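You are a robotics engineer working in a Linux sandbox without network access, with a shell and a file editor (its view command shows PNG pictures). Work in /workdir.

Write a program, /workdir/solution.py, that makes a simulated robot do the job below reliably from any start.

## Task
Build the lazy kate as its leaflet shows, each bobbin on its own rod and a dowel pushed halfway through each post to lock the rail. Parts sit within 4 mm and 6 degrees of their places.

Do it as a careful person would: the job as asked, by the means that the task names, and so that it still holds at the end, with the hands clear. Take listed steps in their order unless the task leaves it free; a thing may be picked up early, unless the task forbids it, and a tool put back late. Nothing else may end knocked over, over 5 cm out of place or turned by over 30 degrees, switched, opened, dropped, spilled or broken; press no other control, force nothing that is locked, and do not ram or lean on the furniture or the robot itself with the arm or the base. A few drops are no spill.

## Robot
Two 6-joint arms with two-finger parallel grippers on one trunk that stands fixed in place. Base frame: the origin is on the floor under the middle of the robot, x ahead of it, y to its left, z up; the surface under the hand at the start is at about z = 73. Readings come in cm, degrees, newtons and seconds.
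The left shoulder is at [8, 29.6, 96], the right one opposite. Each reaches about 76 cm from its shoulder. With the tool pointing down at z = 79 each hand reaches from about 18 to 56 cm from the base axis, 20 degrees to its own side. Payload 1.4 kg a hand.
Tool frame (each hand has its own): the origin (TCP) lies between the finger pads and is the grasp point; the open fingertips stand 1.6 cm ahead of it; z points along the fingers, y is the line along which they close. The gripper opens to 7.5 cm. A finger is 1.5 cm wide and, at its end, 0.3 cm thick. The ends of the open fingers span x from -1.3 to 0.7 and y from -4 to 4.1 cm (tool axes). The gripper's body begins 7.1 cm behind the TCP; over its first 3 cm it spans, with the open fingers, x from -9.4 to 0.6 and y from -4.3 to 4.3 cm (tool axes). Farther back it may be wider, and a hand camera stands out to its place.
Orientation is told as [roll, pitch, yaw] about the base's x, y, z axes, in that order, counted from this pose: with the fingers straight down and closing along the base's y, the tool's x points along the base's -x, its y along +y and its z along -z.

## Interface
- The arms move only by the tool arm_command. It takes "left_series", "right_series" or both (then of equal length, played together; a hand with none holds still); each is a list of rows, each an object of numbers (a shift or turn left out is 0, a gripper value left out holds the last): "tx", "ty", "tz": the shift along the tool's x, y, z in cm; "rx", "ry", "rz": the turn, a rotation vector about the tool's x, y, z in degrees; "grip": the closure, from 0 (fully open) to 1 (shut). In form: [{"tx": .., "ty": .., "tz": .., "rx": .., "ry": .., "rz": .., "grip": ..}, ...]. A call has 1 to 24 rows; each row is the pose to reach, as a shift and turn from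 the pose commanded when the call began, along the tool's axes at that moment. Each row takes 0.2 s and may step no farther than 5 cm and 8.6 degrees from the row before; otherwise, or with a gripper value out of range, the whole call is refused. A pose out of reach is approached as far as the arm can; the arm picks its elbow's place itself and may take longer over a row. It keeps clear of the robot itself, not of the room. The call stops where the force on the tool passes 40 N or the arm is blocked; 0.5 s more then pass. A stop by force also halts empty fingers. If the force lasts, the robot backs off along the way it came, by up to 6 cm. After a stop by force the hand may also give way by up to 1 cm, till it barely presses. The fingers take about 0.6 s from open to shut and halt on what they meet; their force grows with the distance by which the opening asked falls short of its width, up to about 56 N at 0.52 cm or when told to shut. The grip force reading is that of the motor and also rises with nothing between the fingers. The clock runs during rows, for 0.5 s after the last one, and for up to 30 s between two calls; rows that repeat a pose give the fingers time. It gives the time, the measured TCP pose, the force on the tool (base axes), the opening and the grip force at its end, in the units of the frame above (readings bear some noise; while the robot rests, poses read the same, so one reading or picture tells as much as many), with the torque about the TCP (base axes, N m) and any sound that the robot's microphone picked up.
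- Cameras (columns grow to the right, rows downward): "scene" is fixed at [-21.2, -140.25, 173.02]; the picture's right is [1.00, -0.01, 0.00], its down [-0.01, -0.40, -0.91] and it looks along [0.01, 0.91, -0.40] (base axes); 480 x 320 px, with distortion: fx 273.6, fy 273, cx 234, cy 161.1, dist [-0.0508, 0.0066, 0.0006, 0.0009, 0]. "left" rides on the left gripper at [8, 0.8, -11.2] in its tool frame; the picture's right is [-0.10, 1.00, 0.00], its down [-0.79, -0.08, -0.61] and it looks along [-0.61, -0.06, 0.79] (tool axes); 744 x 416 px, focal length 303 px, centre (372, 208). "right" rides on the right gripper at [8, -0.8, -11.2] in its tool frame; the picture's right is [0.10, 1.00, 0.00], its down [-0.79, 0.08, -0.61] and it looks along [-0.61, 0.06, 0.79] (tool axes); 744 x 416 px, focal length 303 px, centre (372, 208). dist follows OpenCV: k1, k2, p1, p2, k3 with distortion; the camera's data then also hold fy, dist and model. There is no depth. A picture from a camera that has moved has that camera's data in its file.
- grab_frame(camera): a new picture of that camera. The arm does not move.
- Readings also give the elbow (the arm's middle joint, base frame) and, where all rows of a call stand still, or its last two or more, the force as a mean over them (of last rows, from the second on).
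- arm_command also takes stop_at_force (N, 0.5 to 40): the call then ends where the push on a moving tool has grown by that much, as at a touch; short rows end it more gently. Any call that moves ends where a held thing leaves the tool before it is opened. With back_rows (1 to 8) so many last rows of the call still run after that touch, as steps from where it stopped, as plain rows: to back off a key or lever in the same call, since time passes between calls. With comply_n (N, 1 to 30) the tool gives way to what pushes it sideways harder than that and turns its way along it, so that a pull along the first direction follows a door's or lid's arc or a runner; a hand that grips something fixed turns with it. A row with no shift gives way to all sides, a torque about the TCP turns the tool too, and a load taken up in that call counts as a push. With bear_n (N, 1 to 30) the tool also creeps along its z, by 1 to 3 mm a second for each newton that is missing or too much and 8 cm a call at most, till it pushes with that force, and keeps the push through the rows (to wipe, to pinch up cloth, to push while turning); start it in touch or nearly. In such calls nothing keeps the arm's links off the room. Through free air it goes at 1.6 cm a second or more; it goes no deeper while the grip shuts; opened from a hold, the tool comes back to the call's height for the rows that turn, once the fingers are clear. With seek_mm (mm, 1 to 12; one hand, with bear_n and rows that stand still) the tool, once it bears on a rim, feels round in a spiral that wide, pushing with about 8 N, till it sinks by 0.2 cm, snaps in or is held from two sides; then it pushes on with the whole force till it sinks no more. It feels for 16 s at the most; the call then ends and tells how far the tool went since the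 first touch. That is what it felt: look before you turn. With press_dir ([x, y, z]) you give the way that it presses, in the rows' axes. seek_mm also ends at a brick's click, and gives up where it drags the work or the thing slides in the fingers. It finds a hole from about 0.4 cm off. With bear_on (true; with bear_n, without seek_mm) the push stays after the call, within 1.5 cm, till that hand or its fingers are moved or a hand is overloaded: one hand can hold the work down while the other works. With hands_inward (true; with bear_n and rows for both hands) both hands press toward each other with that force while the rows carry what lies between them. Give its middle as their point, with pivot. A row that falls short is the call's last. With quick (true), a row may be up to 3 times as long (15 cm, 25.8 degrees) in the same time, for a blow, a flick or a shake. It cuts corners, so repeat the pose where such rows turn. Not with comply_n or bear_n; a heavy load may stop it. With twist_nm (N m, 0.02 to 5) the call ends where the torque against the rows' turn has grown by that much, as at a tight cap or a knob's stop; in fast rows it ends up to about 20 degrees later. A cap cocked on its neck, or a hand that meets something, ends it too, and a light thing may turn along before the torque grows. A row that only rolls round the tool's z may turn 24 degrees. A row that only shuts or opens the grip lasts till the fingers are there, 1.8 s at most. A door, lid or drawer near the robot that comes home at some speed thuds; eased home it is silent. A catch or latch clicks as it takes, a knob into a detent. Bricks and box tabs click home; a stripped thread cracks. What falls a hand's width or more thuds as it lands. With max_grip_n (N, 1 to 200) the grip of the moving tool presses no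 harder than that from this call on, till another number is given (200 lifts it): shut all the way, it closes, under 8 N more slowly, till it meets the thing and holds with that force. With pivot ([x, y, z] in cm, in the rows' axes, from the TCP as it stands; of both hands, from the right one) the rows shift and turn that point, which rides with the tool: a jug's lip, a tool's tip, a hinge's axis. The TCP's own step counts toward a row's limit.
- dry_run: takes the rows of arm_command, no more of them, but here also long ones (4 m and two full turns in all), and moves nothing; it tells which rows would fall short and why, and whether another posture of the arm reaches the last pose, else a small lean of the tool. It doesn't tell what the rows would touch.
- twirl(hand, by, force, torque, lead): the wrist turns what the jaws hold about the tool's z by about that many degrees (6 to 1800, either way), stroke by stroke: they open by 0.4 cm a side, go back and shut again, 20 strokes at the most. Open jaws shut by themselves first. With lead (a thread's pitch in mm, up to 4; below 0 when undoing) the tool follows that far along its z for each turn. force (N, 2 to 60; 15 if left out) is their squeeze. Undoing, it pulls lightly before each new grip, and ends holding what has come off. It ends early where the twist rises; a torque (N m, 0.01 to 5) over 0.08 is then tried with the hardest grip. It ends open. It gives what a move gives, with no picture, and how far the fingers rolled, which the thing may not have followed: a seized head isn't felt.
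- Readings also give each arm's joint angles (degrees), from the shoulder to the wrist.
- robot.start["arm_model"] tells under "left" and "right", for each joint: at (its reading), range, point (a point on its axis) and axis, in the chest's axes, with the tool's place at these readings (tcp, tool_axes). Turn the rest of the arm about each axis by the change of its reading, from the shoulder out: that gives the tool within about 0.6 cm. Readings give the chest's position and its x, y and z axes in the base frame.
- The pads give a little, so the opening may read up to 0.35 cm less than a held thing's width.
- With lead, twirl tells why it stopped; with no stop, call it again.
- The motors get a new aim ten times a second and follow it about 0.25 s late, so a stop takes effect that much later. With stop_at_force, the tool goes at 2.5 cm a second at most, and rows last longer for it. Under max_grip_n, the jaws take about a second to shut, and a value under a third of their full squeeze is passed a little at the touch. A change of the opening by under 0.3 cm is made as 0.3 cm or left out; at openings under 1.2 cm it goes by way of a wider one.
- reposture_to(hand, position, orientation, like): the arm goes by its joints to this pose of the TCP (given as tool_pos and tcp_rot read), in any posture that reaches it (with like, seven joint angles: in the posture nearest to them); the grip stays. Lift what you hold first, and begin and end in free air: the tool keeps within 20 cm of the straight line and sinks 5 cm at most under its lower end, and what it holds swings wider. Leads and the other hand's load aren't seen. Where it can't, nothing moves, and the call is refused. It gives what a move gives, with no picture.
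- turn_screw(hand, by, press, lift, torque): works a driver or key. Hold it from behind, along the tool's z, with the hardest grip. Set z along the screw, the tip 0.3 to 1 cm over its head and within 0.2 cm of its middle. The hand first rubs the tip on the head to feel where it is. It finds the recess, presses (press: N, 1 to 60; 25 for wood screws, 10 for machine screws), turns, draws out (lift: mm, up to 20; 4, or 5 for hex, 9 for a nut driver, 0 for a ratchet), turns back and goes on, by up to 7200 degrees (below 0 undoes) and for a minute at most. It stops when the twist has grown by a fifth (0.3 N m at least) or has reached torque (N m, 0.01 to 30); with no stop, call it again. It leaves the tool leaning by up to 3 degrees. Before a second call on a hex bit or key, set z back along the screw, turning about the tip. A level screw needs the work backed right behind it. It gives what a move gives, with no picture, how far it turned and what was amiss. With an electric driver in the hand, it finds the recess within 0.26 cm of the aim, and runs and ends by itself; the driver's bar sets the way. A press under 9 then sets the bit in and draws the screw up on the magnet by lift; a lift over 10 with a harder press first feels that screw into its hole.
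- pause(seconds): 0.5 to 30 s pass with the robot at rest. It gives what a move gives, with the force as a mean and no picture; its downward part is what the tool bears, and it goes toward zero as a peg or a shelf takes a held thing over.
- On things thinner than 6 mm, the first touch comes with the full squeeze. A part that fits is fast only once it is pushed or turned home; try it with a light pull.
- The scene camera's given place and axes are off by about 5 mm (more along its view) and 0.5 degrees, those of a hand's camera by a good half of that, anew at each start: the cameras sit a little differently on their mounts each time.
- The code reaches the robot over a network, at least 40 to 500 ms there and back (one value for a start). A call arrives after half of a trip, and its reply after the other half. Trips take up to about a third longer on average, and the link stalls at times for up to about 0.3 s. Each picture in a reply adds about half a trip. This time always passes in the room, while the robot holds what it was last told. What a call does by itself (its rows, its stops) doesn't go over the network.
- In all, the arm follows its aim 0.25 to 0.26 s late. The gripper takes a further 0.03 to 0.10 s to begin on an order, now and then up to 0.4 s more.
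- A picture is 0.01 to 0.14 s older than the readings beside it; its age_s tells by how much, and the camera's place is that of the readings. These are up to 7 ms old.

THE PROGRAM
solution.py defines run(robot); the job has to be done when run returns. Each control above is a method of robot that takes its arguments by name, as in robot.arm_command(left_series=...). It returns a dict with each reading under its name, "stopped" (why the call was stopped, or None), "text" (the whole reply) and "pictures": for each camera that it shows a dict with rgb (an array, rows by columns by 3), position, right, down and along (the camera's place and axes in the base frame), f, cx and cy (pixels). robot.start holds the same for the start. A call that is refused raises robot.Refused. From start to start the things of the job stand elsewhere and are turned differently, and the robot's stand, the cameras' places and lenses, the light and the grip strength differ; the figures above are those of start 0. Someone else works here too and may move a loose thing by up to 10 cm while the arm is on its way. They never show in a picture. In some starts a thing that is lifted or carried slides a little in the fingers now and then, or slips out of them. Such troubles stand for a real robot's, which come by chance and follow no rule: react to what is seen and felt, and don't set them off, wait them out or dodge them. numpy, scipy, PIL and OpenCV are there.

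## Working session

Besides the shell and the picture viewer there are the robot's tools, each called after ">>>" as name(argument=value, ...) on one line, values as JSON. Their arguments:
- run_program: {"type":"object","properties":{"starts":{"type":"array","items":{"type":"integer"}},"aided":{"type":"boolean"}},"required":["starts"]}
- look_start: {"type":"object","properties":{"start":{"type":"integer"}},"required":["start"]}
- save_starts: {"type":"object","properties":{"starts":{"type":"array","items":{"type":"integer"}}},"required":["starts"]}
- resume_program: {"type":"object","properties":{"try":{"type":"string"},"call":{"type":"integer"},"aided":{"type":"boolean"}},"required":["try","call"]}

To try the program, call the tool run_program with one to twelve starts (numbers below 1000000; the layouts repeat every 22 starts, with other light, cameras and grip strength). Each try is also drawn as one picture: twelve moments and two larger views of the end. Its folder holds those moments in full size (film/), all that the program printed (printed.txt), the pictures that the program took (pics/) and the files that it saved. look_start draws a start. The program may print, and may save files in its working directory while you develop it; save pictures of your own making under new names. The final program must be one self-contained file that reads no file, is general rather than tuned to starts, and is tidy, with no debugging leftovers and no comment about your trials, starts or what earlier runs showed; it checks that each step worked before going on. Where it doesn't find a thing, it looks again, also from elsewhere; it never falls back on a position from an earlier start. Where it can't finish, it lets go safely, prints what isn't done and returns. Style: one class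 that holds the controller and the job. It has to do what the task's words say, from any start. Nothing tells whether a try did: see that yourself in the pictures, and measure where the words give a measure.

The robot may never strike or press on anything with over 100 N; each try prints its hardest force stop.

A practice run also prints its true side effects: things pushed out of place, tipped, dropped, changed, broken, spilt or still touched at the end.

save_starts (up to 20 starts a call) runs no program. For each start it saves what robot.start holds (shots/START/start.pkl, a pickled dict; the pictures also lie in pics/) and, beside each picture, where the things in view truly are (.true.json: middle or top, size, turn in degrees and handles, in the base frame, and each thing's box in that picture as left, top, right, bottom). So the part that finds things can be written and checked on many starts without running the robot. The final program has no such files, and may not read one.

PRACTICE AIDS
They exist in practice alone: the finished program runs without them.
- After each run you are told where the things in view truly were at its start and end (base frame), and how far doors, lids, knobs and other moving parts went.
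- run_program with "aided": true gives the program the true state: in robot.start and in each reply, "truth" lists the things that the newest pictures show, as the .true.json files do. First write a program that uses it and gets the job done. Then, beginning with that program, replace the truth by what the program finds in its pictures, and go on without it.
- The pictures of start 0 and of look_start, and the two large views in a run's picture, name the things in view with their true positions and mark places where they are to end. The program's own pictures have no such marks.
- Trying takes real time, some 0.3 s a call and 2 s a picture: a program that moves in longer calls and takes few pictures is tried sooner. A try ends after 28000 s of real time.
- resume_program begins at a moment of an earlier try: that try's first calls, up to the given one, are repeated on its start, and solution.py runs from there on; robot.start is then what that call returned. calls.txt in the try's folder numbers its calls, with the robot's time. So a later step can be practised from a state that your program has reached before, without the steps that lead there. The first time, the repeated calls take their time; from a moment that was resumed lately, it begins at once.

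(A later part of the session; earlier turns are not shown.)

View /workdir/v/m.png

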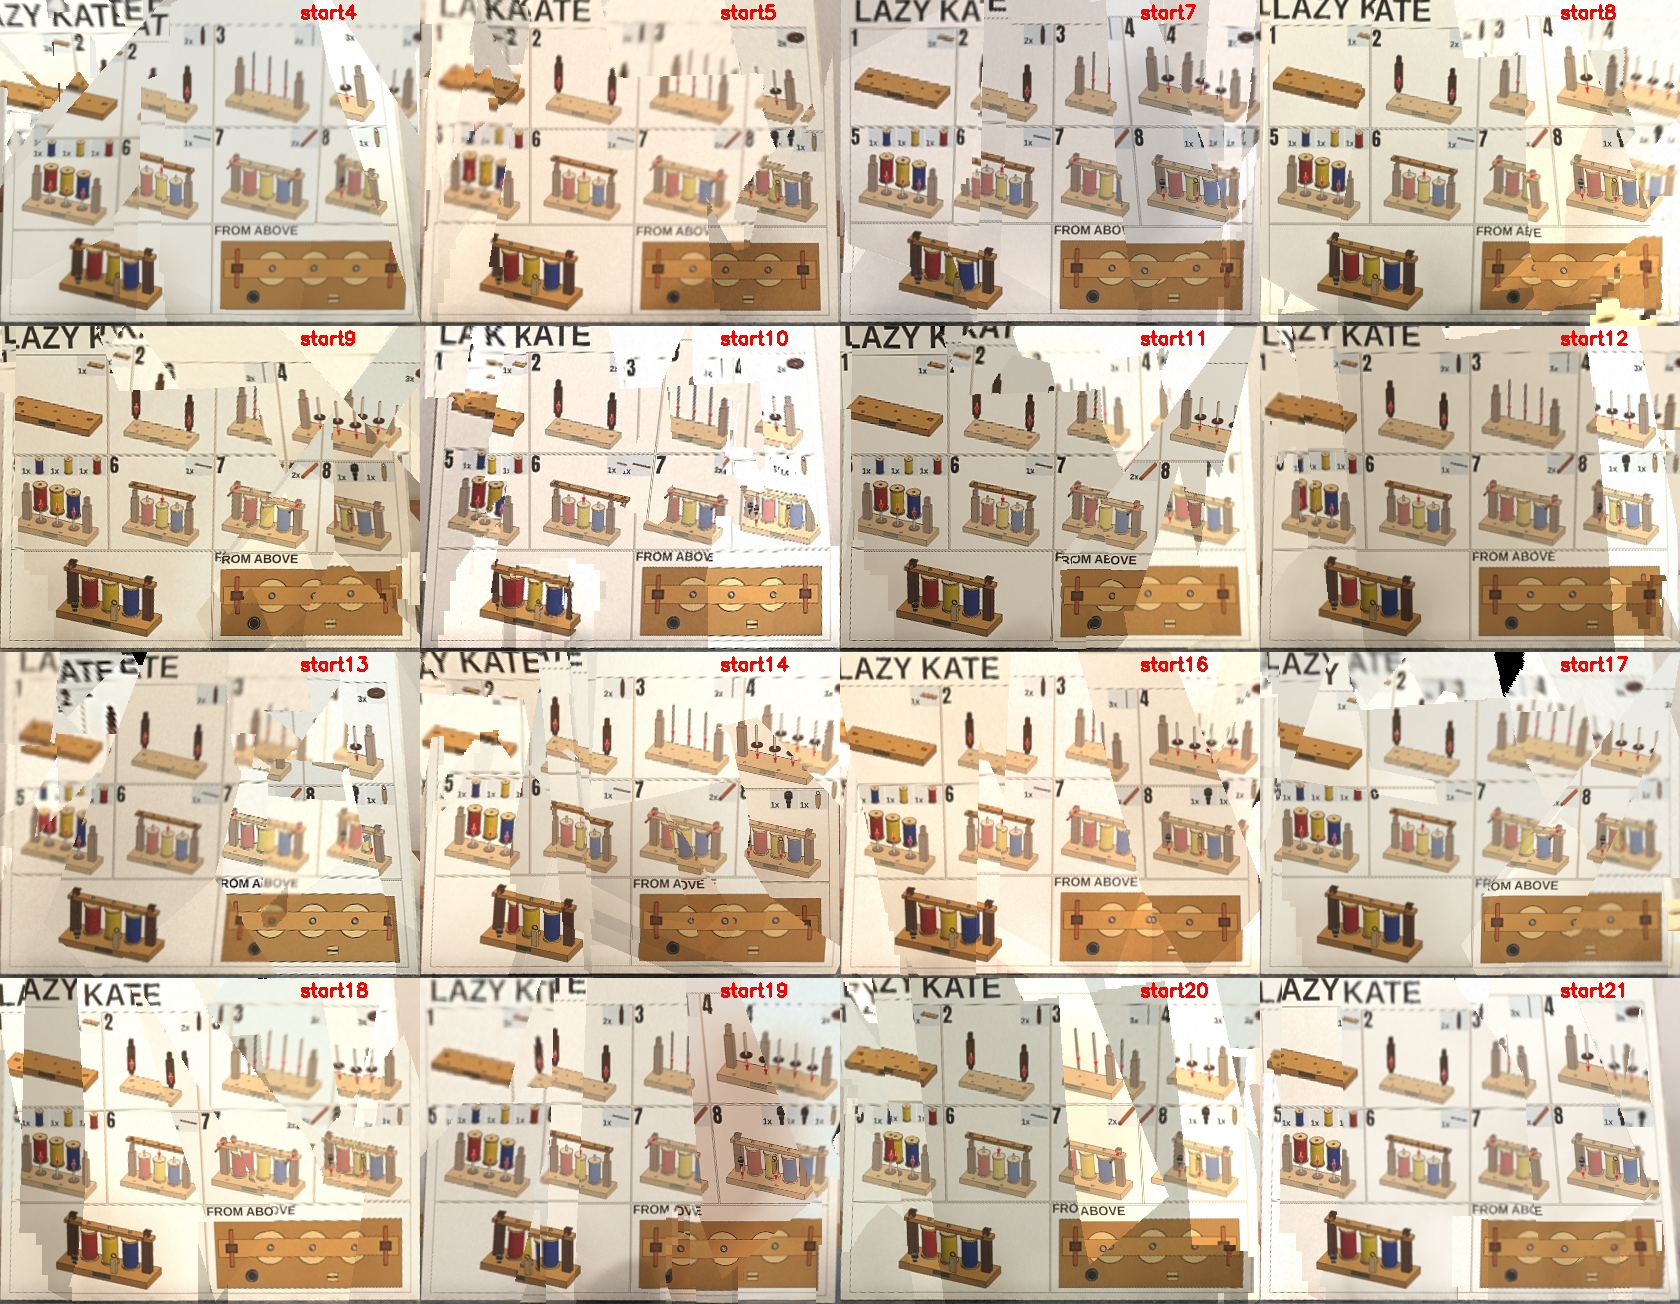

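```bash
cd /workdir && ls && wc -l src/*.py && cat mk.py && cat dbg.py
```

```text
ba.py
base0.py
cams.pkl
cases.pkl
crop.py
dbg.py
dev.py
ed.py
kin0.py
lg
lib0.py
mk.py
mkcases.py
mont.py
off.py
offlib.py
p1.py
pics
res.py
rough.py
runs
shots
show.py
show2.py
solution.py
src
src_022
src_023
src_024
src_025
start0
t1.py
t10.py
t11.py
t12.py
t13.py
t14.py
t15.py
t16.py
t17.py
t18.py
t19.py
t2.py
t20.py
t21.py
t22.py
t23.py
t24.py
t25.py
t26.py
t3.py
t4.py
t5.py
t6.py
t7.py
t8.py
t9.py
tab.py
v
x1.py
x2.py
x3.py
x4.py
x5.py
x6.py
x7.py
xlib.py
xlib2.py
    71 src/a_geom.py
    94 src/b_model.py
   329 src/c_vision.py
   286 src/d_arm.py
   132 src/e_errors.py
   343 src/e_parts.py
   194 src/f_ctrl.py
   274 src/g_see.py
   217 src/h_grasp.py
   256 src/i_job.py
  2196 total
import glob,sys
src=''.join(open(f).read() for f in sorted(glob.glob('/workdir/src/[a-y]_*.py')))
out=src+'\n'+open('/workdir/dbg.py').read()+'\n'+''.join(open(f).read() for f in sys.argv[1:])
compile(out,'s','exec')
open('/workdir/solution.py','w').write(out)
import pickle, time, traceback, os, zlib
np.set_printoptions(precision=2, suppress=True, linewidth=250, legacy='1.25')
class Rec:
    def __init__(s, robot): s.r=robot; s.start=robot.start; s.Refused=robot.Refused; s.n=0; s.truth=robot.start.get('truth'); s.pics=0; s.states=[]; s.t=0
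    def __getattr__(s, name):
        f=getattr(s.r,name)
        def g(**kw):
            rep=f(**kw); s.n+=1; s.t=rep.get('time',s.t)
            if name=='grab_frame': s.pics+=1
            if rep.get('truth'): s.truth=rep['truth']
            return rep
        return g
OUT=open('notes.txt','w')
def _fmt(a):
    if isinstance(a,dict): return ' '.join(f'{k}={v:.2f}' for k,v in a.items())
    return a
def _note(self,*a): print(f'[{self.robot.n}]',*map(_fmt,a),file=OUT,flush=True)
def _trace(self,arm,rows,options,r):
    s=arm.side
    extra=[l for l in r['text'].split('\n') if l.strip() and not any(l.startswith(k) for k in ('time','left_','right_','chest','truth','  ','left joints','right joints'))]
    self.note(f"t={r['time']} {s} n={len(rows)} {({a:b for a,b in options.items() if a!='press_dir'} or '')} tool={arm.tool[:3,3]} F={r[s+'_wrist_force']} gap={arm.gap}",*(['STOP',r['stopped']] if r['stopped'] else []), ' | '.join(extra)[:400])
def _truth(self,part):
    T=self.robot.truth
    if not T: return ''
    T=T['things'] if isinstance(T,dict) else T
    c=inverse(self.left.foot)[:3,3]; K=np.array([41.5 if c[0]<44 else 46.5,round((c[1]-3)/5)*5+3,73.9])
    key={'base':'kate base','rod':'steel','post':'post','rail':'top rail','peg':'tension peg'}.get(part.name,part.name.split()[0]+(' plying' if 'bobbin' in part.name else ''))
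    m=carry(part.frame,part.middle); L=[(np.array(t['centre'])-K,t['tilt']) for t in T if key in t['name'] and not (part.name=='rail' and 0)]
    if not L: return 'est %s'%m
    p,tl=min(L,key=lambda e:np.linalg.norm(e[0]-m)); return f'est {m} true {p} tilt {tl}'
def _save(self,part):
    r=self.robot; self.robot=None; name=f'ck_{r.n}.pkl'
    pickle.dump(dict(vars(self)),open(name,'wb')); self.robot=r; return f'{name} t={r.t} cpu={time.process_time():.0f}'
_look=LazyKate.look
def _look2(self,arm):
    v=_look(self,arm); r=self.robot
    if hasattr(r,'states'): r.states.append(dict(n=r.n,pic=r.pics,side=arm.side,frame=v.frame,hidden=zlib.compress(np.packbits(v.hidden).tobytes()),parts=[(p.frame,p.found) for p in self.parts],base=self.base.frame,tool=arm.tool,gap=arm.gap))
    return v
LazyKate.note=_note; LazyKate.trace=_trace; LazyKate.truth=_truth; LazyKate.save=_save; LazyKate.look=_look2
def restore(robot,path):
    k=LazyKate.__new__(LazyKate); vars(k).update(pickle.load(open(path,'rb'))); k.robot=robot
    k.table.solids=TABLE; k.board.solids=BOARD; k.base.solids=BASE; k.leaflet.solids=LEAFLET
    k.base.doubt=IN_FENCE; k.base.lean=0.0
    for a in k.arms: a.barred=getattr(a,'barred',[])
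    fresh=[p for s in list_steps(k.base) for p in s]
    for p,f in zip(k.parts,fresh): vars(p).update(KINDS[p.name]); p.seat=f.seat; [setattr(p,a,b) for a,b in vars(f).items() if not hasattr(p,a)]
    return k
def main(robot): LazyKate(robot).build()
def run(robot):
    rec=Rec(robot); t0=time.time(); c0=time.process_time()
    try: main(rec)
    except Exception: traceback.print_exc(file=OUT); print(traceback.format_exc()[-900:])
    pickle.dump(rec.states,open('states.pkl','wb'))
    print('calls',rec.n,'real',round(time.time()-t0),'cpu',round(time.process_time()-c0))
```

```bash
cd /workdir && cat src/a_geom.py src/b_model.py
```

```text
"""Builds the lazy kate with two soft arms, guided by their hand cameras.

Lengths are in cm and angles in degrees. Poses are 4 x 4 matrices. The kit's frame has its origin on the mat
under the middle of the base, with x towards the leaflet, y to the left and z up.
"""
from types import SimpleNamespace

import cv2
import numpy as np
from scipy.sparse.csgraph import dijkstra
from scipy.spatial.transform import Rotation

X, Y, Z = np.eye(3)


# ---------------------------------------------------------------- poses

def turn(vector):
    """Rotation matrix of a rotation vector in degrees."""
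    return cv2.Rodrigues(np.radians(np.asarray(vector, float)))[0]


def turn_of(matrix):
    """Rotation vector, in degrees, of a rotation matrix or of a pose."""
    return Rotation.from_matrix(matrix[:3, :3]).as_rotvec(degrees=True)


def pose(place=(0, 0, 0), axes=None):
    result = np.eye(4)
    result[:3, 3] = place
    if axes is not None:
        result[:3, :3] = axes
    return result


def inverse(frame):
    return pose(-frame[:3, :3].T @ frame[:3, 3], frame[:3, :3].T)


def carry(frame, points):
    return np.asarray(points, float) @ frame[:3, :3].T + frame[:3, 3]


def shifted(frame, shift):
    return pose(frame[:3, 3] + shift, frame[:3, :3])


def twisted(frame, twist, centre):
    """The frame after a shift (twist[:3]) and a turn (twist[3:]) about a point."""
    axes = turn(twist[3:])
    return pose(centre + twist[:3] - axes @ centre, axes) @ frame


def twist_between(start, end, centre):
    """The twist about a point that brings one frame to another."""
    motion = end @ inverse(start)
    return np.r_[carry(motion, centre) - centre, turn_of(motion)]


def unit(vectors):
    return vectors / np.maximum(np.linalg.norm(vectors, axis=-1, keepdims=True), 1e-9)


def cross(a, b):
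    return a[..., [1, 2, 0]] * b[..., [2, 0, 1]] - a[..., [2, 0, 1]] * b[..., [1, 2, 0]]


def angle_between(a, b):
    return float(np.degrees(np.arccos(np.clip(unit(a) @ unit(b), -1, 1))))


# ---------------------------------------------------------------- the kit's shapes

COLOURS = {
    'mat': (116, 135, 152), 'table': (160, 108, 72), 'pine': (225, 172, 100), 'walnut': (100, 60, 38),
    'leather': (115, 68, 50), 'cherry': (195, 115, 70), 'steel': (130, 112, 96), 'maple': (220, 195, 140),
    'red': (140, 38, 36), 'yellow': (180, 150, 28), 'blue': (36, 52, 112), 'black': (50, 50, 51),
    'ring': (150, 125, 70), 'paper': (235, 228, 210), 'hole': (60, 42, 26), 'room': (200, 188, 175),
}


def block(colour, centre, size, bevel=0.0, axes=None, edges=True):
    return SimpleNamespace(kind='block', colour=colour, frame=pose(centre, axes), half=np.array(size) / 2,
                           bevel=bevel, edges=edges)


def cylinder(colour, centre, diameter, length, bevel=0.0, axes=None, edges=True):
    solid = block(colour, centre, (diameter, diameter, length), bevel, axes, edges)
    solid.kind = 'cylinder'
    return solid


def hole(centre, size, axes=None):
    """The mouth of a hole in a face: round for one size, else rectangular."""
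    half = np.r_[np.broadcast_to(size, 2), 0] / 2
    return SimpleNamespace(kind='slot' if np.ndim(size) else 'bore', colour='hole', frame=pose(centre, axes),
                           half=half, bevel=0.0, edges=True)


def body(name, solids, frame=None):
    return SimpleNamespace(name=name, solids=solids, frame=np.eye(4) if frame is None else frame)


def without(things, unwanted):
    return [thing for thing in things if not any(thing is other for other in unwanted)]


FLIP = turn((180, 0, 0))
BASE_TOP = 2.4
ROW_X = 1.2
POST_Y = 12.8
ROD_Y = 7.0
CROSS_HOLE = 14.7
GUIDE_HOLE = (-3.7, -3.5)
PEG_HOLE = (-3.5, 10.0)
POST_STANDS = [(0, 26), (0, 35)]
ROD_STANDS = [(10, 24), (10, 30.5), (10, 37)]
WASHER_STANDS = [(-10, 23), (-10, 30.5), (-10, 38)]
DOWEL_STANDS = [(-12.5, -24), (-12.5, -30)]
GUIDE_STAND = (10, -37)
PEG_STAND = (-11, -37)
RAIL_STAND = (-14, 0)

BASE = [block('pine', (0, 0, 1.2), (11.2, 31, 2.4)),
        *[hole((ROW_X, y, BASE_TOP), (1.42, 1.82)) for y in (-POST_Y, POST_Y)],
        *[hole((ROW_X, y, BASE_TOP), 0.78) for y in (-ROD_Y, 0, ROD_Y)],
        hole((*GUIDE_HOLE, BASE_TOP), (0.83, 1.23)), hole((*PEG_HOLE, BASE_TOP), 1.03)]
BOARD = [block('mat', (9, 0, -0.45), (58, 86, 0.9)),
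         block('pine', (-6.05, 0, 0.3), (0.7, 18.6, 0.6)),
         *[block('pine', (0, y, 0.3), (6.7, 0.75, 0.6)) for y in (-15.97, 15.97)],
         *[block('pine', (x, y, 1.0), (2.9, 3.3, 2.0)) for x, y in POST_STANDS],
         *[block('pine', (x, y, 1.5), (2.3, 2.3, 3.0)) for x, y in ROD_STANDS],
         block('pine', (*GUIDE_STAND, 0.85), (2.3, 2.7, 1.7)),
         block('pine', (*PEG_STAND, 0.85), (2.5, 2.5, 1.7)), hole((*PEG_STAND, 1.7), 1.1),
         *[block('pine', (x + dx, y, 0.72), (0.8, 1.9, 1.44), edges=False) for x, y in DOWEL_STANDS for dx in (-2, 2)],
         *[block('pine', (x, y, 0.4), (2.2, 2.2, 0.8), edges=False) for x, y in WASHER_STANDS],
         *[block('pine', (RAIL_STAND[0], y, 0.4), (3.6, 0.8, 0.8), edges=False) for y in (-10, 10)]]
POST = [block('walnut', (0, 0, 0.9), (1.4, 1.8, 1.8)), block('walnut', (0, 0, 7.4), (2.38, 2.78, 11.2), 0.15),
        block('walnut', (0, 0, 14.6), (1.42, 1.8, 3.2), 0.03), block('walnut', (0, 0, 16.3), (1.05, 1.45, 0.2), 0.02),
        *[hole((0.7 * side, 0, CROSS_HOLE), 0.78, turn((0, 90 * side, 0))) for side in (-1, 1)]]
ROD = [cylinder('steel', (0, 0, 7.5), 0.78, 15, 0.2)]
WASHER = [cylinder('leather', (0, 0, 0.25), 4.18, 0.5), hole((0, 0, 0.5), 0.95), hole((0, 0, 0), 0.95, FLIP)]
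DOWEL = [cylinder('cherry', (0, 0, 3.2), 0.7, 6.4, 0.1)]
RAIL = [block('pine', (0, 0, 0.6), (3, 30, 1.2)),
        *[hole((0, y, z), size, axes) for z, axes in ((1.2, None), (0, FLIP)) for y, size in
          ((-POST_Y, (1.49, 1.88)), (-ROD_Y, 1.06), (0, 1.06), (ROD_Y, 1.06), (POST_Y, (1.49, 1.88)))]]
GUIDE = [block('maple', (0, 0, 0.75), (0.8, 1.2, 1.5)), block('maple', (0, 0, 4.05), (1.38, 1.8, 5.1), 0.15),
         cylinder('ring', (0, 0, 7.55), 1.8, 0.25, axes=turn((0, 90, 0)), edges=False)]
PEG = [cylinder('black', (0, 0, 0.8), 0.97, 1.6, 0.1), cylinder('black', (0, 0, 2.15), 1.38, 1.3, 0.1),
       cylinder('black', (0, 0, 3.7), 2.18, 2.0, 0.3)]


def bobbin_shape(colour):
    return [cylinder('maple', (0, 0, 0.25), 5.58, 0.5), cylinder(colour, (0, 0, 5), 4.82, 9, 0.5),
            cylinder('maple', (0, 0, 9.75), 5.58, 0.5), hole((0, 0, 10), 0.85), hole((0, 0, 0), 0.85, FLIP)]


TABLE = [block('table', (18.5, 0, -2.4), (79, 126, 3), edges=False), block('room', (0, 75, 30), (120, 20, 80), edges=False)]
LEAFLET = [block('paper', (28.1, 0, 13.25), (0.6, 42, 32.6), axes=turn((0, 35.6, 0)), edges=False)]
TRUNK = [block('black', (1, 0, 70), (26, 92, 40)), block('black', (-2, 0, 120), (10, 10, 70)),
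         *[cylinder('black', (7, y, 94), 10.4, 12) for y in (-30, 30)]]
KIT_GUESS = (44, 3, 73.9)
LOOSE_HEIGHT = 11.0
```

```bash
cd /workdir && cat src/c_vision.py
```

```text
# ---------------------------------------------------------------- pictures

def tone(rgb):
    """Log brightness and two log colour ratios: their differences do not depend on light or colour cast."""
    red, green, blue = np.moveaxis(np.log(np.asarray(rgb, np.float32) + 12), -1, 0)
    return np.stack([(red + green + blue) / 6, red - green, (red + green) / 2 - blue], -1)


TONES = {name: tone(rgb) for name, rgb in COLOURS.items()}


def make_view(picture):
    """A camera's picture with its lens and its pose (x right, y down, z along)."""
    rgb = np.asarray(picture['rgb'], np.float32)
    axes = Rotation.from_matrix(np.array([picture['right'], picture['down'], picture['along']]).T).as_matrix()
    return SimpleNamespace(rgb=rgb, tone=tone(cv2.GaussianBlur(rgb, (0, 0), 0.7)), focal=picture['f'],
                           centre=np.array([picture['cx'], picture['cy']]) - 0.5,
                           frame=pose(picture['position'], axes), hidden=np.zeros(rgb.shape[:2], bool))


def project(view, points):
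    """Pixels and depths of points."""
    local = (points - view.frame[:3, 3]) @ view.frame[:3, :3]
    return local[..., :2] / np.maximum(local[..., 2:], 0.1) * view.focal + view.centre, local[..., 2]


def rays_of(view, pixels):
    flat = (np.asarray(pixels, float) - view.centre) / view.focal
    return unit(np.concatenate([flat, np.ones_like(flat[..., :1])], -1)) @ view.frame[:3, :3].T


def in_sight(view, pixels, margin=3):
    """Which pixels lie in the picture and not behind the fingers."""
    height, width = view.hidden.shape
    inside = np.all((pixels > margin) & (pixels < (width - 1 - margin, height - 1 - margin)), -1)
    spots = np.where(inside[..., None], pixels + 0.5, 0).astype(int)
    return inside & ~view.hidden[spots[..., 1], spots[..., 0]]


def cast(bodies, origin, rays):
    """For each ray: the distance to the first solid, that solid's tone, and its label."""
    reach = np.full(len(rays), 1e3)
    tones = np.tile(TONES['room'], (len(rays), 1))
    owner = np.full(len(rays), -1)
    for index, thing in enumerate(bodies):
        for label, solid in enumerate(thing.solids, 100 * index):
            if solid.colour == 'hole':
                continue
            frame = thing.frame @ solid.frame
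            offset = frame[:3, 3] - origin
            near = np.flatnonzero(offset @ offset - (rays @ offset) ** 2 < solid.half @ solid.half)
            if not len(near):
                continue
            start, way = -offset @ frame[:3, :3], rays[near] @ frame[:3, :3] + 1e-9
            low, high = (-solid.half - start) / way, (solid.half - start) / way
            enter, leave = np.minimum(low, high), np.maximum(low, high)
            if solid.kind == 'cylinder':
                a, b = (way[:, :2] ** 2).sum(1), way[:, :2] @ start[:2]
                square = b * b - a * (start[:2] @ start[:2] - solid.half[0] ** 2)
                root = np.sign(square) * np.sqrt(np.abs(square))
                enter[:, :2], leave[:, :2] = ((-b - root) / a)[:, None], ((-b + root) / a)[:, None]
            enter, leave = enter.max(1), leave.min(1)
            hit = (enter < leave) & (enter > 0) & (enter < reach[near])
            reach[near[hit]], tones[near[hit]], owner[near[hit]] = enter[hit], TONES[solid.colour], label
    return reach, tones, owner


def solid_outline(solid, eye, spacing):
    """Points on a solid's edges as seen from eye, with tangents, outward ways and kinds, in its own frame.

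    Kinds: 0 a silhouette, 1 a crease between two faces in view, 2 a hole's mouth.
    """
    half, bevel, found = solid.half, solid.bevel, []

    def add(points, tangents, outward, kind):
        found.append(np.column_stack([points, np.broadcast_to(tangents, points.shape),
                                      np.broadcast_to(outward, points.shape), np.broadcast_to(kind, len(points))]))

    def along(axis, least=2):
        length = max(half[axis] - bevel - 0.6 * spacing, 0.4 * half[axis])
        return np.linspace(-length, length, int(np.clip(2 * length / spacing, least, 70)))[:, None] * np.eye(3)[axis]

    def ring(least):
        count = 2 * int(np.clip(np.pi * half[0] / spacing, least, 30))
        angles = (np.arange(count) + 0.5) * 2 * np.pi / count
        return np.column_stack([np.cos(angles), np.sin(angles), np.zeros(count)])

    if solid.kind == 'bore' and eye[2] > 0.2 * np.linalg.norm(eye):
        radial = ring(8)
        add(radial * half[0], cross(Z, radial), radial, 2)
    elif solid.kind == 'slot' and eye[2] > 0.2 * np.linalg.norm(eye):
        for axis in (0, 1):
            for side in (np.eye(3)[1 - axis], -np.eye(3)[1 - axis]):
                add(along(axis, 4) + side * half, np.eye(3)[axis], side, 2)
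    elif solid.kind == 'block':
        for axis in range(3):
            for first in (np.eye(3)[axis - 1], -np.eye(3)[axis - 1]):
                for second in (np.eye(3)[axis - 2], -np.eye(3)[axis - 2]):
                    corner = (first + second) * (half - bevel)
                    facing = int((eye - corner) @ first > bevel) + int((eye - corner) @ second > bevel)
                    if facing == 1 or (facing == 2 and not bevel):
                        side = unit(cross(np.eye(3)[axis], eye - corner))
                        side *= np.sign(side @ (first + second) + 1e-9)
                        add(along(axis) + corner + bevel * side, np.eye(3)[axis], side, facing - 1)
    elif solid.kind == 'cylinder':
        distance = np.linalg.norm(eye[:2])
        if distance > 1.05 * half[0]:
            toward, sine = np.r_[eye[:2], 0] / distance, half[0] / distance
            for sign in (-1, 1):
                side = sine * toward + sign * np.sqrt(1 - sine ** 2) * cross(Z, toward)
                add(along(2) + half[0] * side, Z, side, 0)
        radial = ring(6)
        for end in (Z, -Z):
            points = radial * (half[0] - bevel) + end * (half[2] - bevel)
            facing = (((eye - points) * radial).sum(1) > bevel).astype(int) + ((eye - points) @ end > bevel)
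            side = unit(cross(cross(Z, radial), eye - points))
            side *= np.sign((side * (radial + end)).sum(1, keepdims=True) + 1e-9)
            keep = (facing == 1) | ((facing == 2) & (bevel == 0))
            add((points + 0.8 * bevel * side)[keep], cross(Z, radial)[keep], side[keep], facing[keep] - 1)
    return np.vstack(found) if found else np.zeros((0, 10))


def outline(view, bodies, scene, spacing=4.0):
    """The edges of some bodies that a view should show within a scene, with the contrast expected across each.

    A pale edge before the leaflet or the room may have any contrast, and counts as a crease.
    """
    eye, rows = view.frame[:3, 3], [np.zeros((0, 15))]
    for thing in bodies:
        index = next(k for k, other in enumerate(scene) if other is thing)
        for label, solid in enumerate(thing.solids, 100 * index):
            frame = thing.frame @ solid.frame
            local = (frame[:3, 3] - eye) @ view.frame[:3, :3]
            if not solid.edges or np.any(np.abs(local[:2]) > local[2] * np.array([1.3, 0.75]) + 1.7 * solid.half.max()):
                continue
            edge = solid_outline(solid, carry(inverse(frame), eye), spacing * np.linalg.norm(local) / view.focal)
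            rows.append(np.column_stack([carry(frame, edge[:, :3]), edge[:, 3:6] @ frame[:3, :3].T,
                                         edge[:, 6:9] @ frame[:3, :3].T, edge[:, 9],
                                         np.tile([*TONES[solid.colour], label, solid.bevel], (len(edge), 1))]))
    rows = np.vstack(rows)
    pixels, depth = project(view, rows[:, :3])
    keep = (depth > 2) & in_sight(view, pixels)
    facing = np.linalg.norm(cross(rows[:, 3:6], unit(rows[:, :3] - eye)), axis=1)
    keep &= np.diff(np.floor(np.cumsum(np.minimum(1.3 * facing, 1))), prepend=0) > 0
    rows, pixels = rows[keep], pixels[keep]
    points, kind = rows[:, :3], rows[:, 9].astype(int)
    normal = unit(project(view, points + 0.01 * rows[:, 3:6])[0] - pixels)[:, ::-1] * (1, -1)
    normal *= np.sign(((project(view, points + 0.01 * rows[:, 6:9])[0] - pixels) * normal).sum(1, keepdims=True))
    count, distance = len(points), np.linalg.norm(points - eye, axis=1)
    beyond = pixels + (2 + 0.45 * rows[:, 14] * view.focal / distance)[:, None] * normal
    reach, tones, owner = cast(scene, eye, rays_of(view, np.vstack([pixels, beyond, pixels - 2 * normal])))
    reach = np.where(owner.reshape(3, count) == rows[:, 13], distance, reach.reshape(3, count))
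    behind = tones[count:2 * count]
    contrast = rows[:, 10:13] - behind
    motley = np.all(behind == TONES['paper'], 1) | np.all(behind == TONES['room'], 1)
    kind[(kind == 0) & motley & (np.abs(contrast[:, 0]) < 0.2)] = 1
    contrast[kind == 2] = (-0.5, 0, 0)
    strength = np.linalg.norm(contrast, axis=1)
    keep = (reach[0] > distance - 0.45) & (reach.min(0) > distance - 1.0)
    keep &= (kind == 1) | (strength > 0.12)
    contrast[kind == 1] = (1, 0, 0)
    return SimpleNamespace(points=points[keep], normal=normal[keep], kind=kind[keep], contrast=unit(contrast[keep]),
                           strength=np.where(kind == 1, 0.25, strength)[keep])


def sample(image, pixels):
    """The image at fractional pixels, given as rows by columns by 2."""
    return cv2.remap(image, pixels.astype(np.float32), None, cv2.INTER_LINEAR, borderMode=cv2.BORDER_REPLICATE)


def edge_scores(edges, steps):
    """How well steps in tone (edges by places by 3) match the contrast expected at each edge, from 0 to 1."""
    match = np.einsum('nsc,nc->ns', steps, edges.contrast)
    match = np.where(edges.kind[:, None] == 1, np.abs(match), np.maximum(match, 0))
    return match / (match + 0.25 * edges.strength[:, None] + 0.04)


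def find_edges(view, edges, width):
    """Searches across each expected edge. Gives the pixel found and how sure it is."""
    pixels = project(view, edges.points)[0]
    offsets = np.arange(-width - 3, width + 3.1, 0.5)
    line = pixels[:, None] + offsets[:, None] * edges.normal[:, None]
    aside = edges.normal[:, None, ::-1] * (0.7, -0.7)
    tones = sample(view.tone, line)
    colours = (sample(view.rgb, line + aside) + sample(view.rgb, line - aside) + sample(view.rgb, line)) / 3
    scores = edge_scores(edges, tones[:, 4:-8] - tones[:, 8:-4])
    peak = np.pad((scores[:, 1:-1] >= scores[:, :-2]) & (scores[:, 1:-1] > scores[:, 2:]), ((0, 0), (1, 1)))
    best = np.argmax(scores * peak * np.exp(-0.5 * (offsets[6:-6] / (1.3 * width)) ** 2), 1)
    rows = np.arange(len(best))
    window = colours[rows[:, None], best[:, None] + np.arange(1, 12)]
    step = window[:, :2].mean(1) - window[:, -2:].mean(1)
    slope = np.einsum('nsc,nc->ns', window[:, :-2] - window[:, 2:], step)
    slope = np.maximum(slope - 0.3 * slope.max(1, keepdims=True), 0) + 1e-6
    offset = offsets[best + 6] + slope @ np.linspace(-2, 2, 9) / slope.sum(1)
    found = pixels + offset[:, None] * edges.normal
    return found, (scores * peak)[rows, best] * in_sight(view, found)


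def edge_slopes(view, edges, points, centre):
    """How far each edge moves across itself, in pixels, for each part of a twist of its body about a point."""
    local = (points - view.frame[:3, 3]) @ view.frame[:3, :3]
    inward = -(edges.normal * local[:, :2]).sum(1) / local[:, 2]
    slope = (np.column_stack([edges.normal, inward]) * view.focal / local[:, 2:]) @ view.frame[:3, :3].T
    return np.hstack([slope, np.radians(cross(points - centre, slope))])


def thinned(edges, count):
    pick = np.linspace(0, len(edges.points) - 1, min(len(edges.points), count)).astype(int)
    return SimpleNamespace(**{name: values[pick] for name, values in vars(edges).items()})


def edge_support(view, edges, spots, stride):
    """How well a view supports each of many placings of some edges (edges by placings by 2)."""
    across = stride * edges.normal[:, None]
    scores = edge_scores(edges, sample(view.tone, spots - across) - sample(view.tone, spots + across))
    return np.where(edges.kind == 1, 0.3, 1.0) @ np.where(in_sight(view, spots), scores, 0.3)


def best_shift(view, edges, width):
    """The shift in pixels, up to a width, at which the expected edges match the picture best."""
    edges, stride = thinned(edges, 260), 1.5 if width < 12 else 2.5
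    steps = np.arange(-(width // stride), width // stride + 1) * stride
    shifts = np.stack(np.meshgrid(steps, steps), -1).reshape(-1, 2)
    support = edge_support(view, edges, project(view, edges.points)[0][:, None] + shifts, stride)
    return shifts[np.argmax(support / len(edges.points) - 0.035 * ((shifts / width) ** 2).sum(1))]


def fit_twist(sightings, centre, offset, spread, width):
    """The twist about a point that lays edges onto what views show, held to a prior.

    sightings: pairs of a view and edges. The prior puts the twist at -offset, with the covariance spread.
    Gives the twist, its covariance and, for each sighting, which edges were found where they should be.
    """
    found = [find_edges(view, edges, width) for view, edges in sightings]
    prior = np.linalg.inv(spread)
    twist, agree, information = np.zeros(6), [], prior
    for scale in np.geomspace(max(0.7 * width, 1.0), max(0.2 * width, 0.7), 5):
        information, pull, agree = prior.copy(), -prior @ (twist + offset), []
        motion = twisted(np.eye(4), twist, centre)
        for (view, edges), (pixels, sure) in zip(sightings, found):
            points = carry(motion, edges.points)
            miss = ((pixels - project(view, points)[0]) * edges.normal).sum(1)
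            weight = np.clip((sure - 0.2) / 0.35, 0, 1) * np.array([1.0, 0.3, 1.5])[edges.kind]
            weight = weight / (1 + (miss / scale) ** 2) ** 2 / scale ** 2
            slopes = edge_slopes(view, edges, points, centre)
            information += slopes.T @ (slopes * weight[:, None])
            pull += slopes.T @ (weight * miss)
            agree.append((np.abs(miss) < 1.2) & (sure > 0.3))
        twist = twist + np.linalg.solve(information, pull)
    return twist, np.linalg.inv(information), agree


def spread_of(shift, angle):
    """Covariance of a twist from its deviations."""
    return np.diag(np.r_[np.broadcast_to(shift, 3), np.broadcast_to(angle, 3)] ** 2.0)


def wobble(lever, shift, angle):
    """Covariance of the twist about a point when a body moves and turns about a pivot; lever leads from it there."""
    transfer = np.eye(6)
    transfer[:3, 3:] = np.radians(cross(np.eye(3), np.asarray(lever, float))).T
    return transfer @ spread_of(shift, angle) @ transfer.T


def share_found(sightings, agree):
    """The share of outline points that were found, creases left out, and how many were looked for."""
    flags = np.concatenate([ok[edges.kind != 1] for (_, edges), ok in zip(sightings, agree)] + [np.zeros(0, bool)])
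    return (flags.mean() if len(flags) else 0.0), len(flags)


def fit_camera(view, bodies, scene, spread, search):
    """Corrects a view's pose by the edges of bodies whose places are known. search is in pixels."""
    guess = view.frame
    result = SimpleNamespace(share=0.0, count=0, spread=spread)
    edges = outline(view, bodies, scene)
    if len(edges.points) < 20:
        return result
    right, down = best_shift(view, edges, search) / view.focal
    view.frame = view.frame @ pose(axes=turn(np.degrees([down, -right, 0]) * 0.85))
    for width in [w for w in (14, 9) if w < search] + [6, 4, 2.5, 2]:
        edges = outline(view, bodies, scene)
        if len(edges.points) < 20:
            break
        centre = view.frame[:3, 3]
        twist, result.spread, agree = fit_twist([(view, edges)], centre, -twist_between(guess, view.frame, centre),
                                                spread, width)
        view.frame = inverse(twisted(np.eye(4), twist, centre)) @ view.frame
        result.share, result.count = share_found([(view, edges)], agree)
    return result


def fit_body(views, thing, scene, frame, guess, spread):
    """Fits a body's pose to its edges in some views, beginning at a frame. spread, about its middle, holds it to a guess."""
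    moved = body(thing.name, thing.solids, frame)
    scene = without(scene, [thing]) + [moved]
    result = SimpleNamespace(share=0.0, count=0, spread=spread, frame=frame)
    for width in (7, 4.5, 3, 2, 2):
        sightings = [(view, outline(view, [moved], scene, 3.0)) for view in views]
        sightings = [(view, edges) for view, edges in sightings if len(edges.points) > 3]
        if not sightings:
            break
        centre = carry(moved.frame, thing.middle)
        offset = twist_between(guess, moved.frame, carry(guess, thing.middle))
        twist, result.spread, agree = fit_twist(sightings, centre, offset, spread, width)
        result.frame = moved.frame = twisted(moved.frame, twist, centre)
        result.share, result.count = share_found(sightings, agree)
    return result


def scan_body(views, thing, scene, centre, spread):
    """Tries many twists about a point, drawn from a spread. Gives the body's pose after the best, if it is clearly better."""
    scene = without(scene, [thing]) + [thing]
    sightings = [(view, thinned(outline(view, [thing], scene, 3.0), 130)) for view in views]
    sightings = [(view, edges) for view, edges in sightings if len(edges.points) > 3]
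    if not sightings:
        return None
    random, best = np.random.default_rng(0), np.zeros(6)
    for scale, stride, count in ((1.5, 2.5, 4000), (0.3, 1.5, 600)):
        twists = best + random.multivariate_normal(np.zeros(6), spread, count) * random.uniform(0, scale, (count, 1))
        twists[:2] = np.zeros(6), best
        turns, total = Rotation.from_rotvec(twists[:, 3:], degrees=True).as_matrix(), 0
        for view, edges in sightings:
            points = (turns @ (edges.points - centre).T).transpose(2, 0, 1) + centre + twists[:, :3]
            total = total + edge_support(view, edges, project(view, points)[0], stride)
        winner = np.argmax(total)
        best = twists[winner]
    return twisted(thing.frame, best, centre) if total[winner] > 1.06 * total[0] + 1 else None
```

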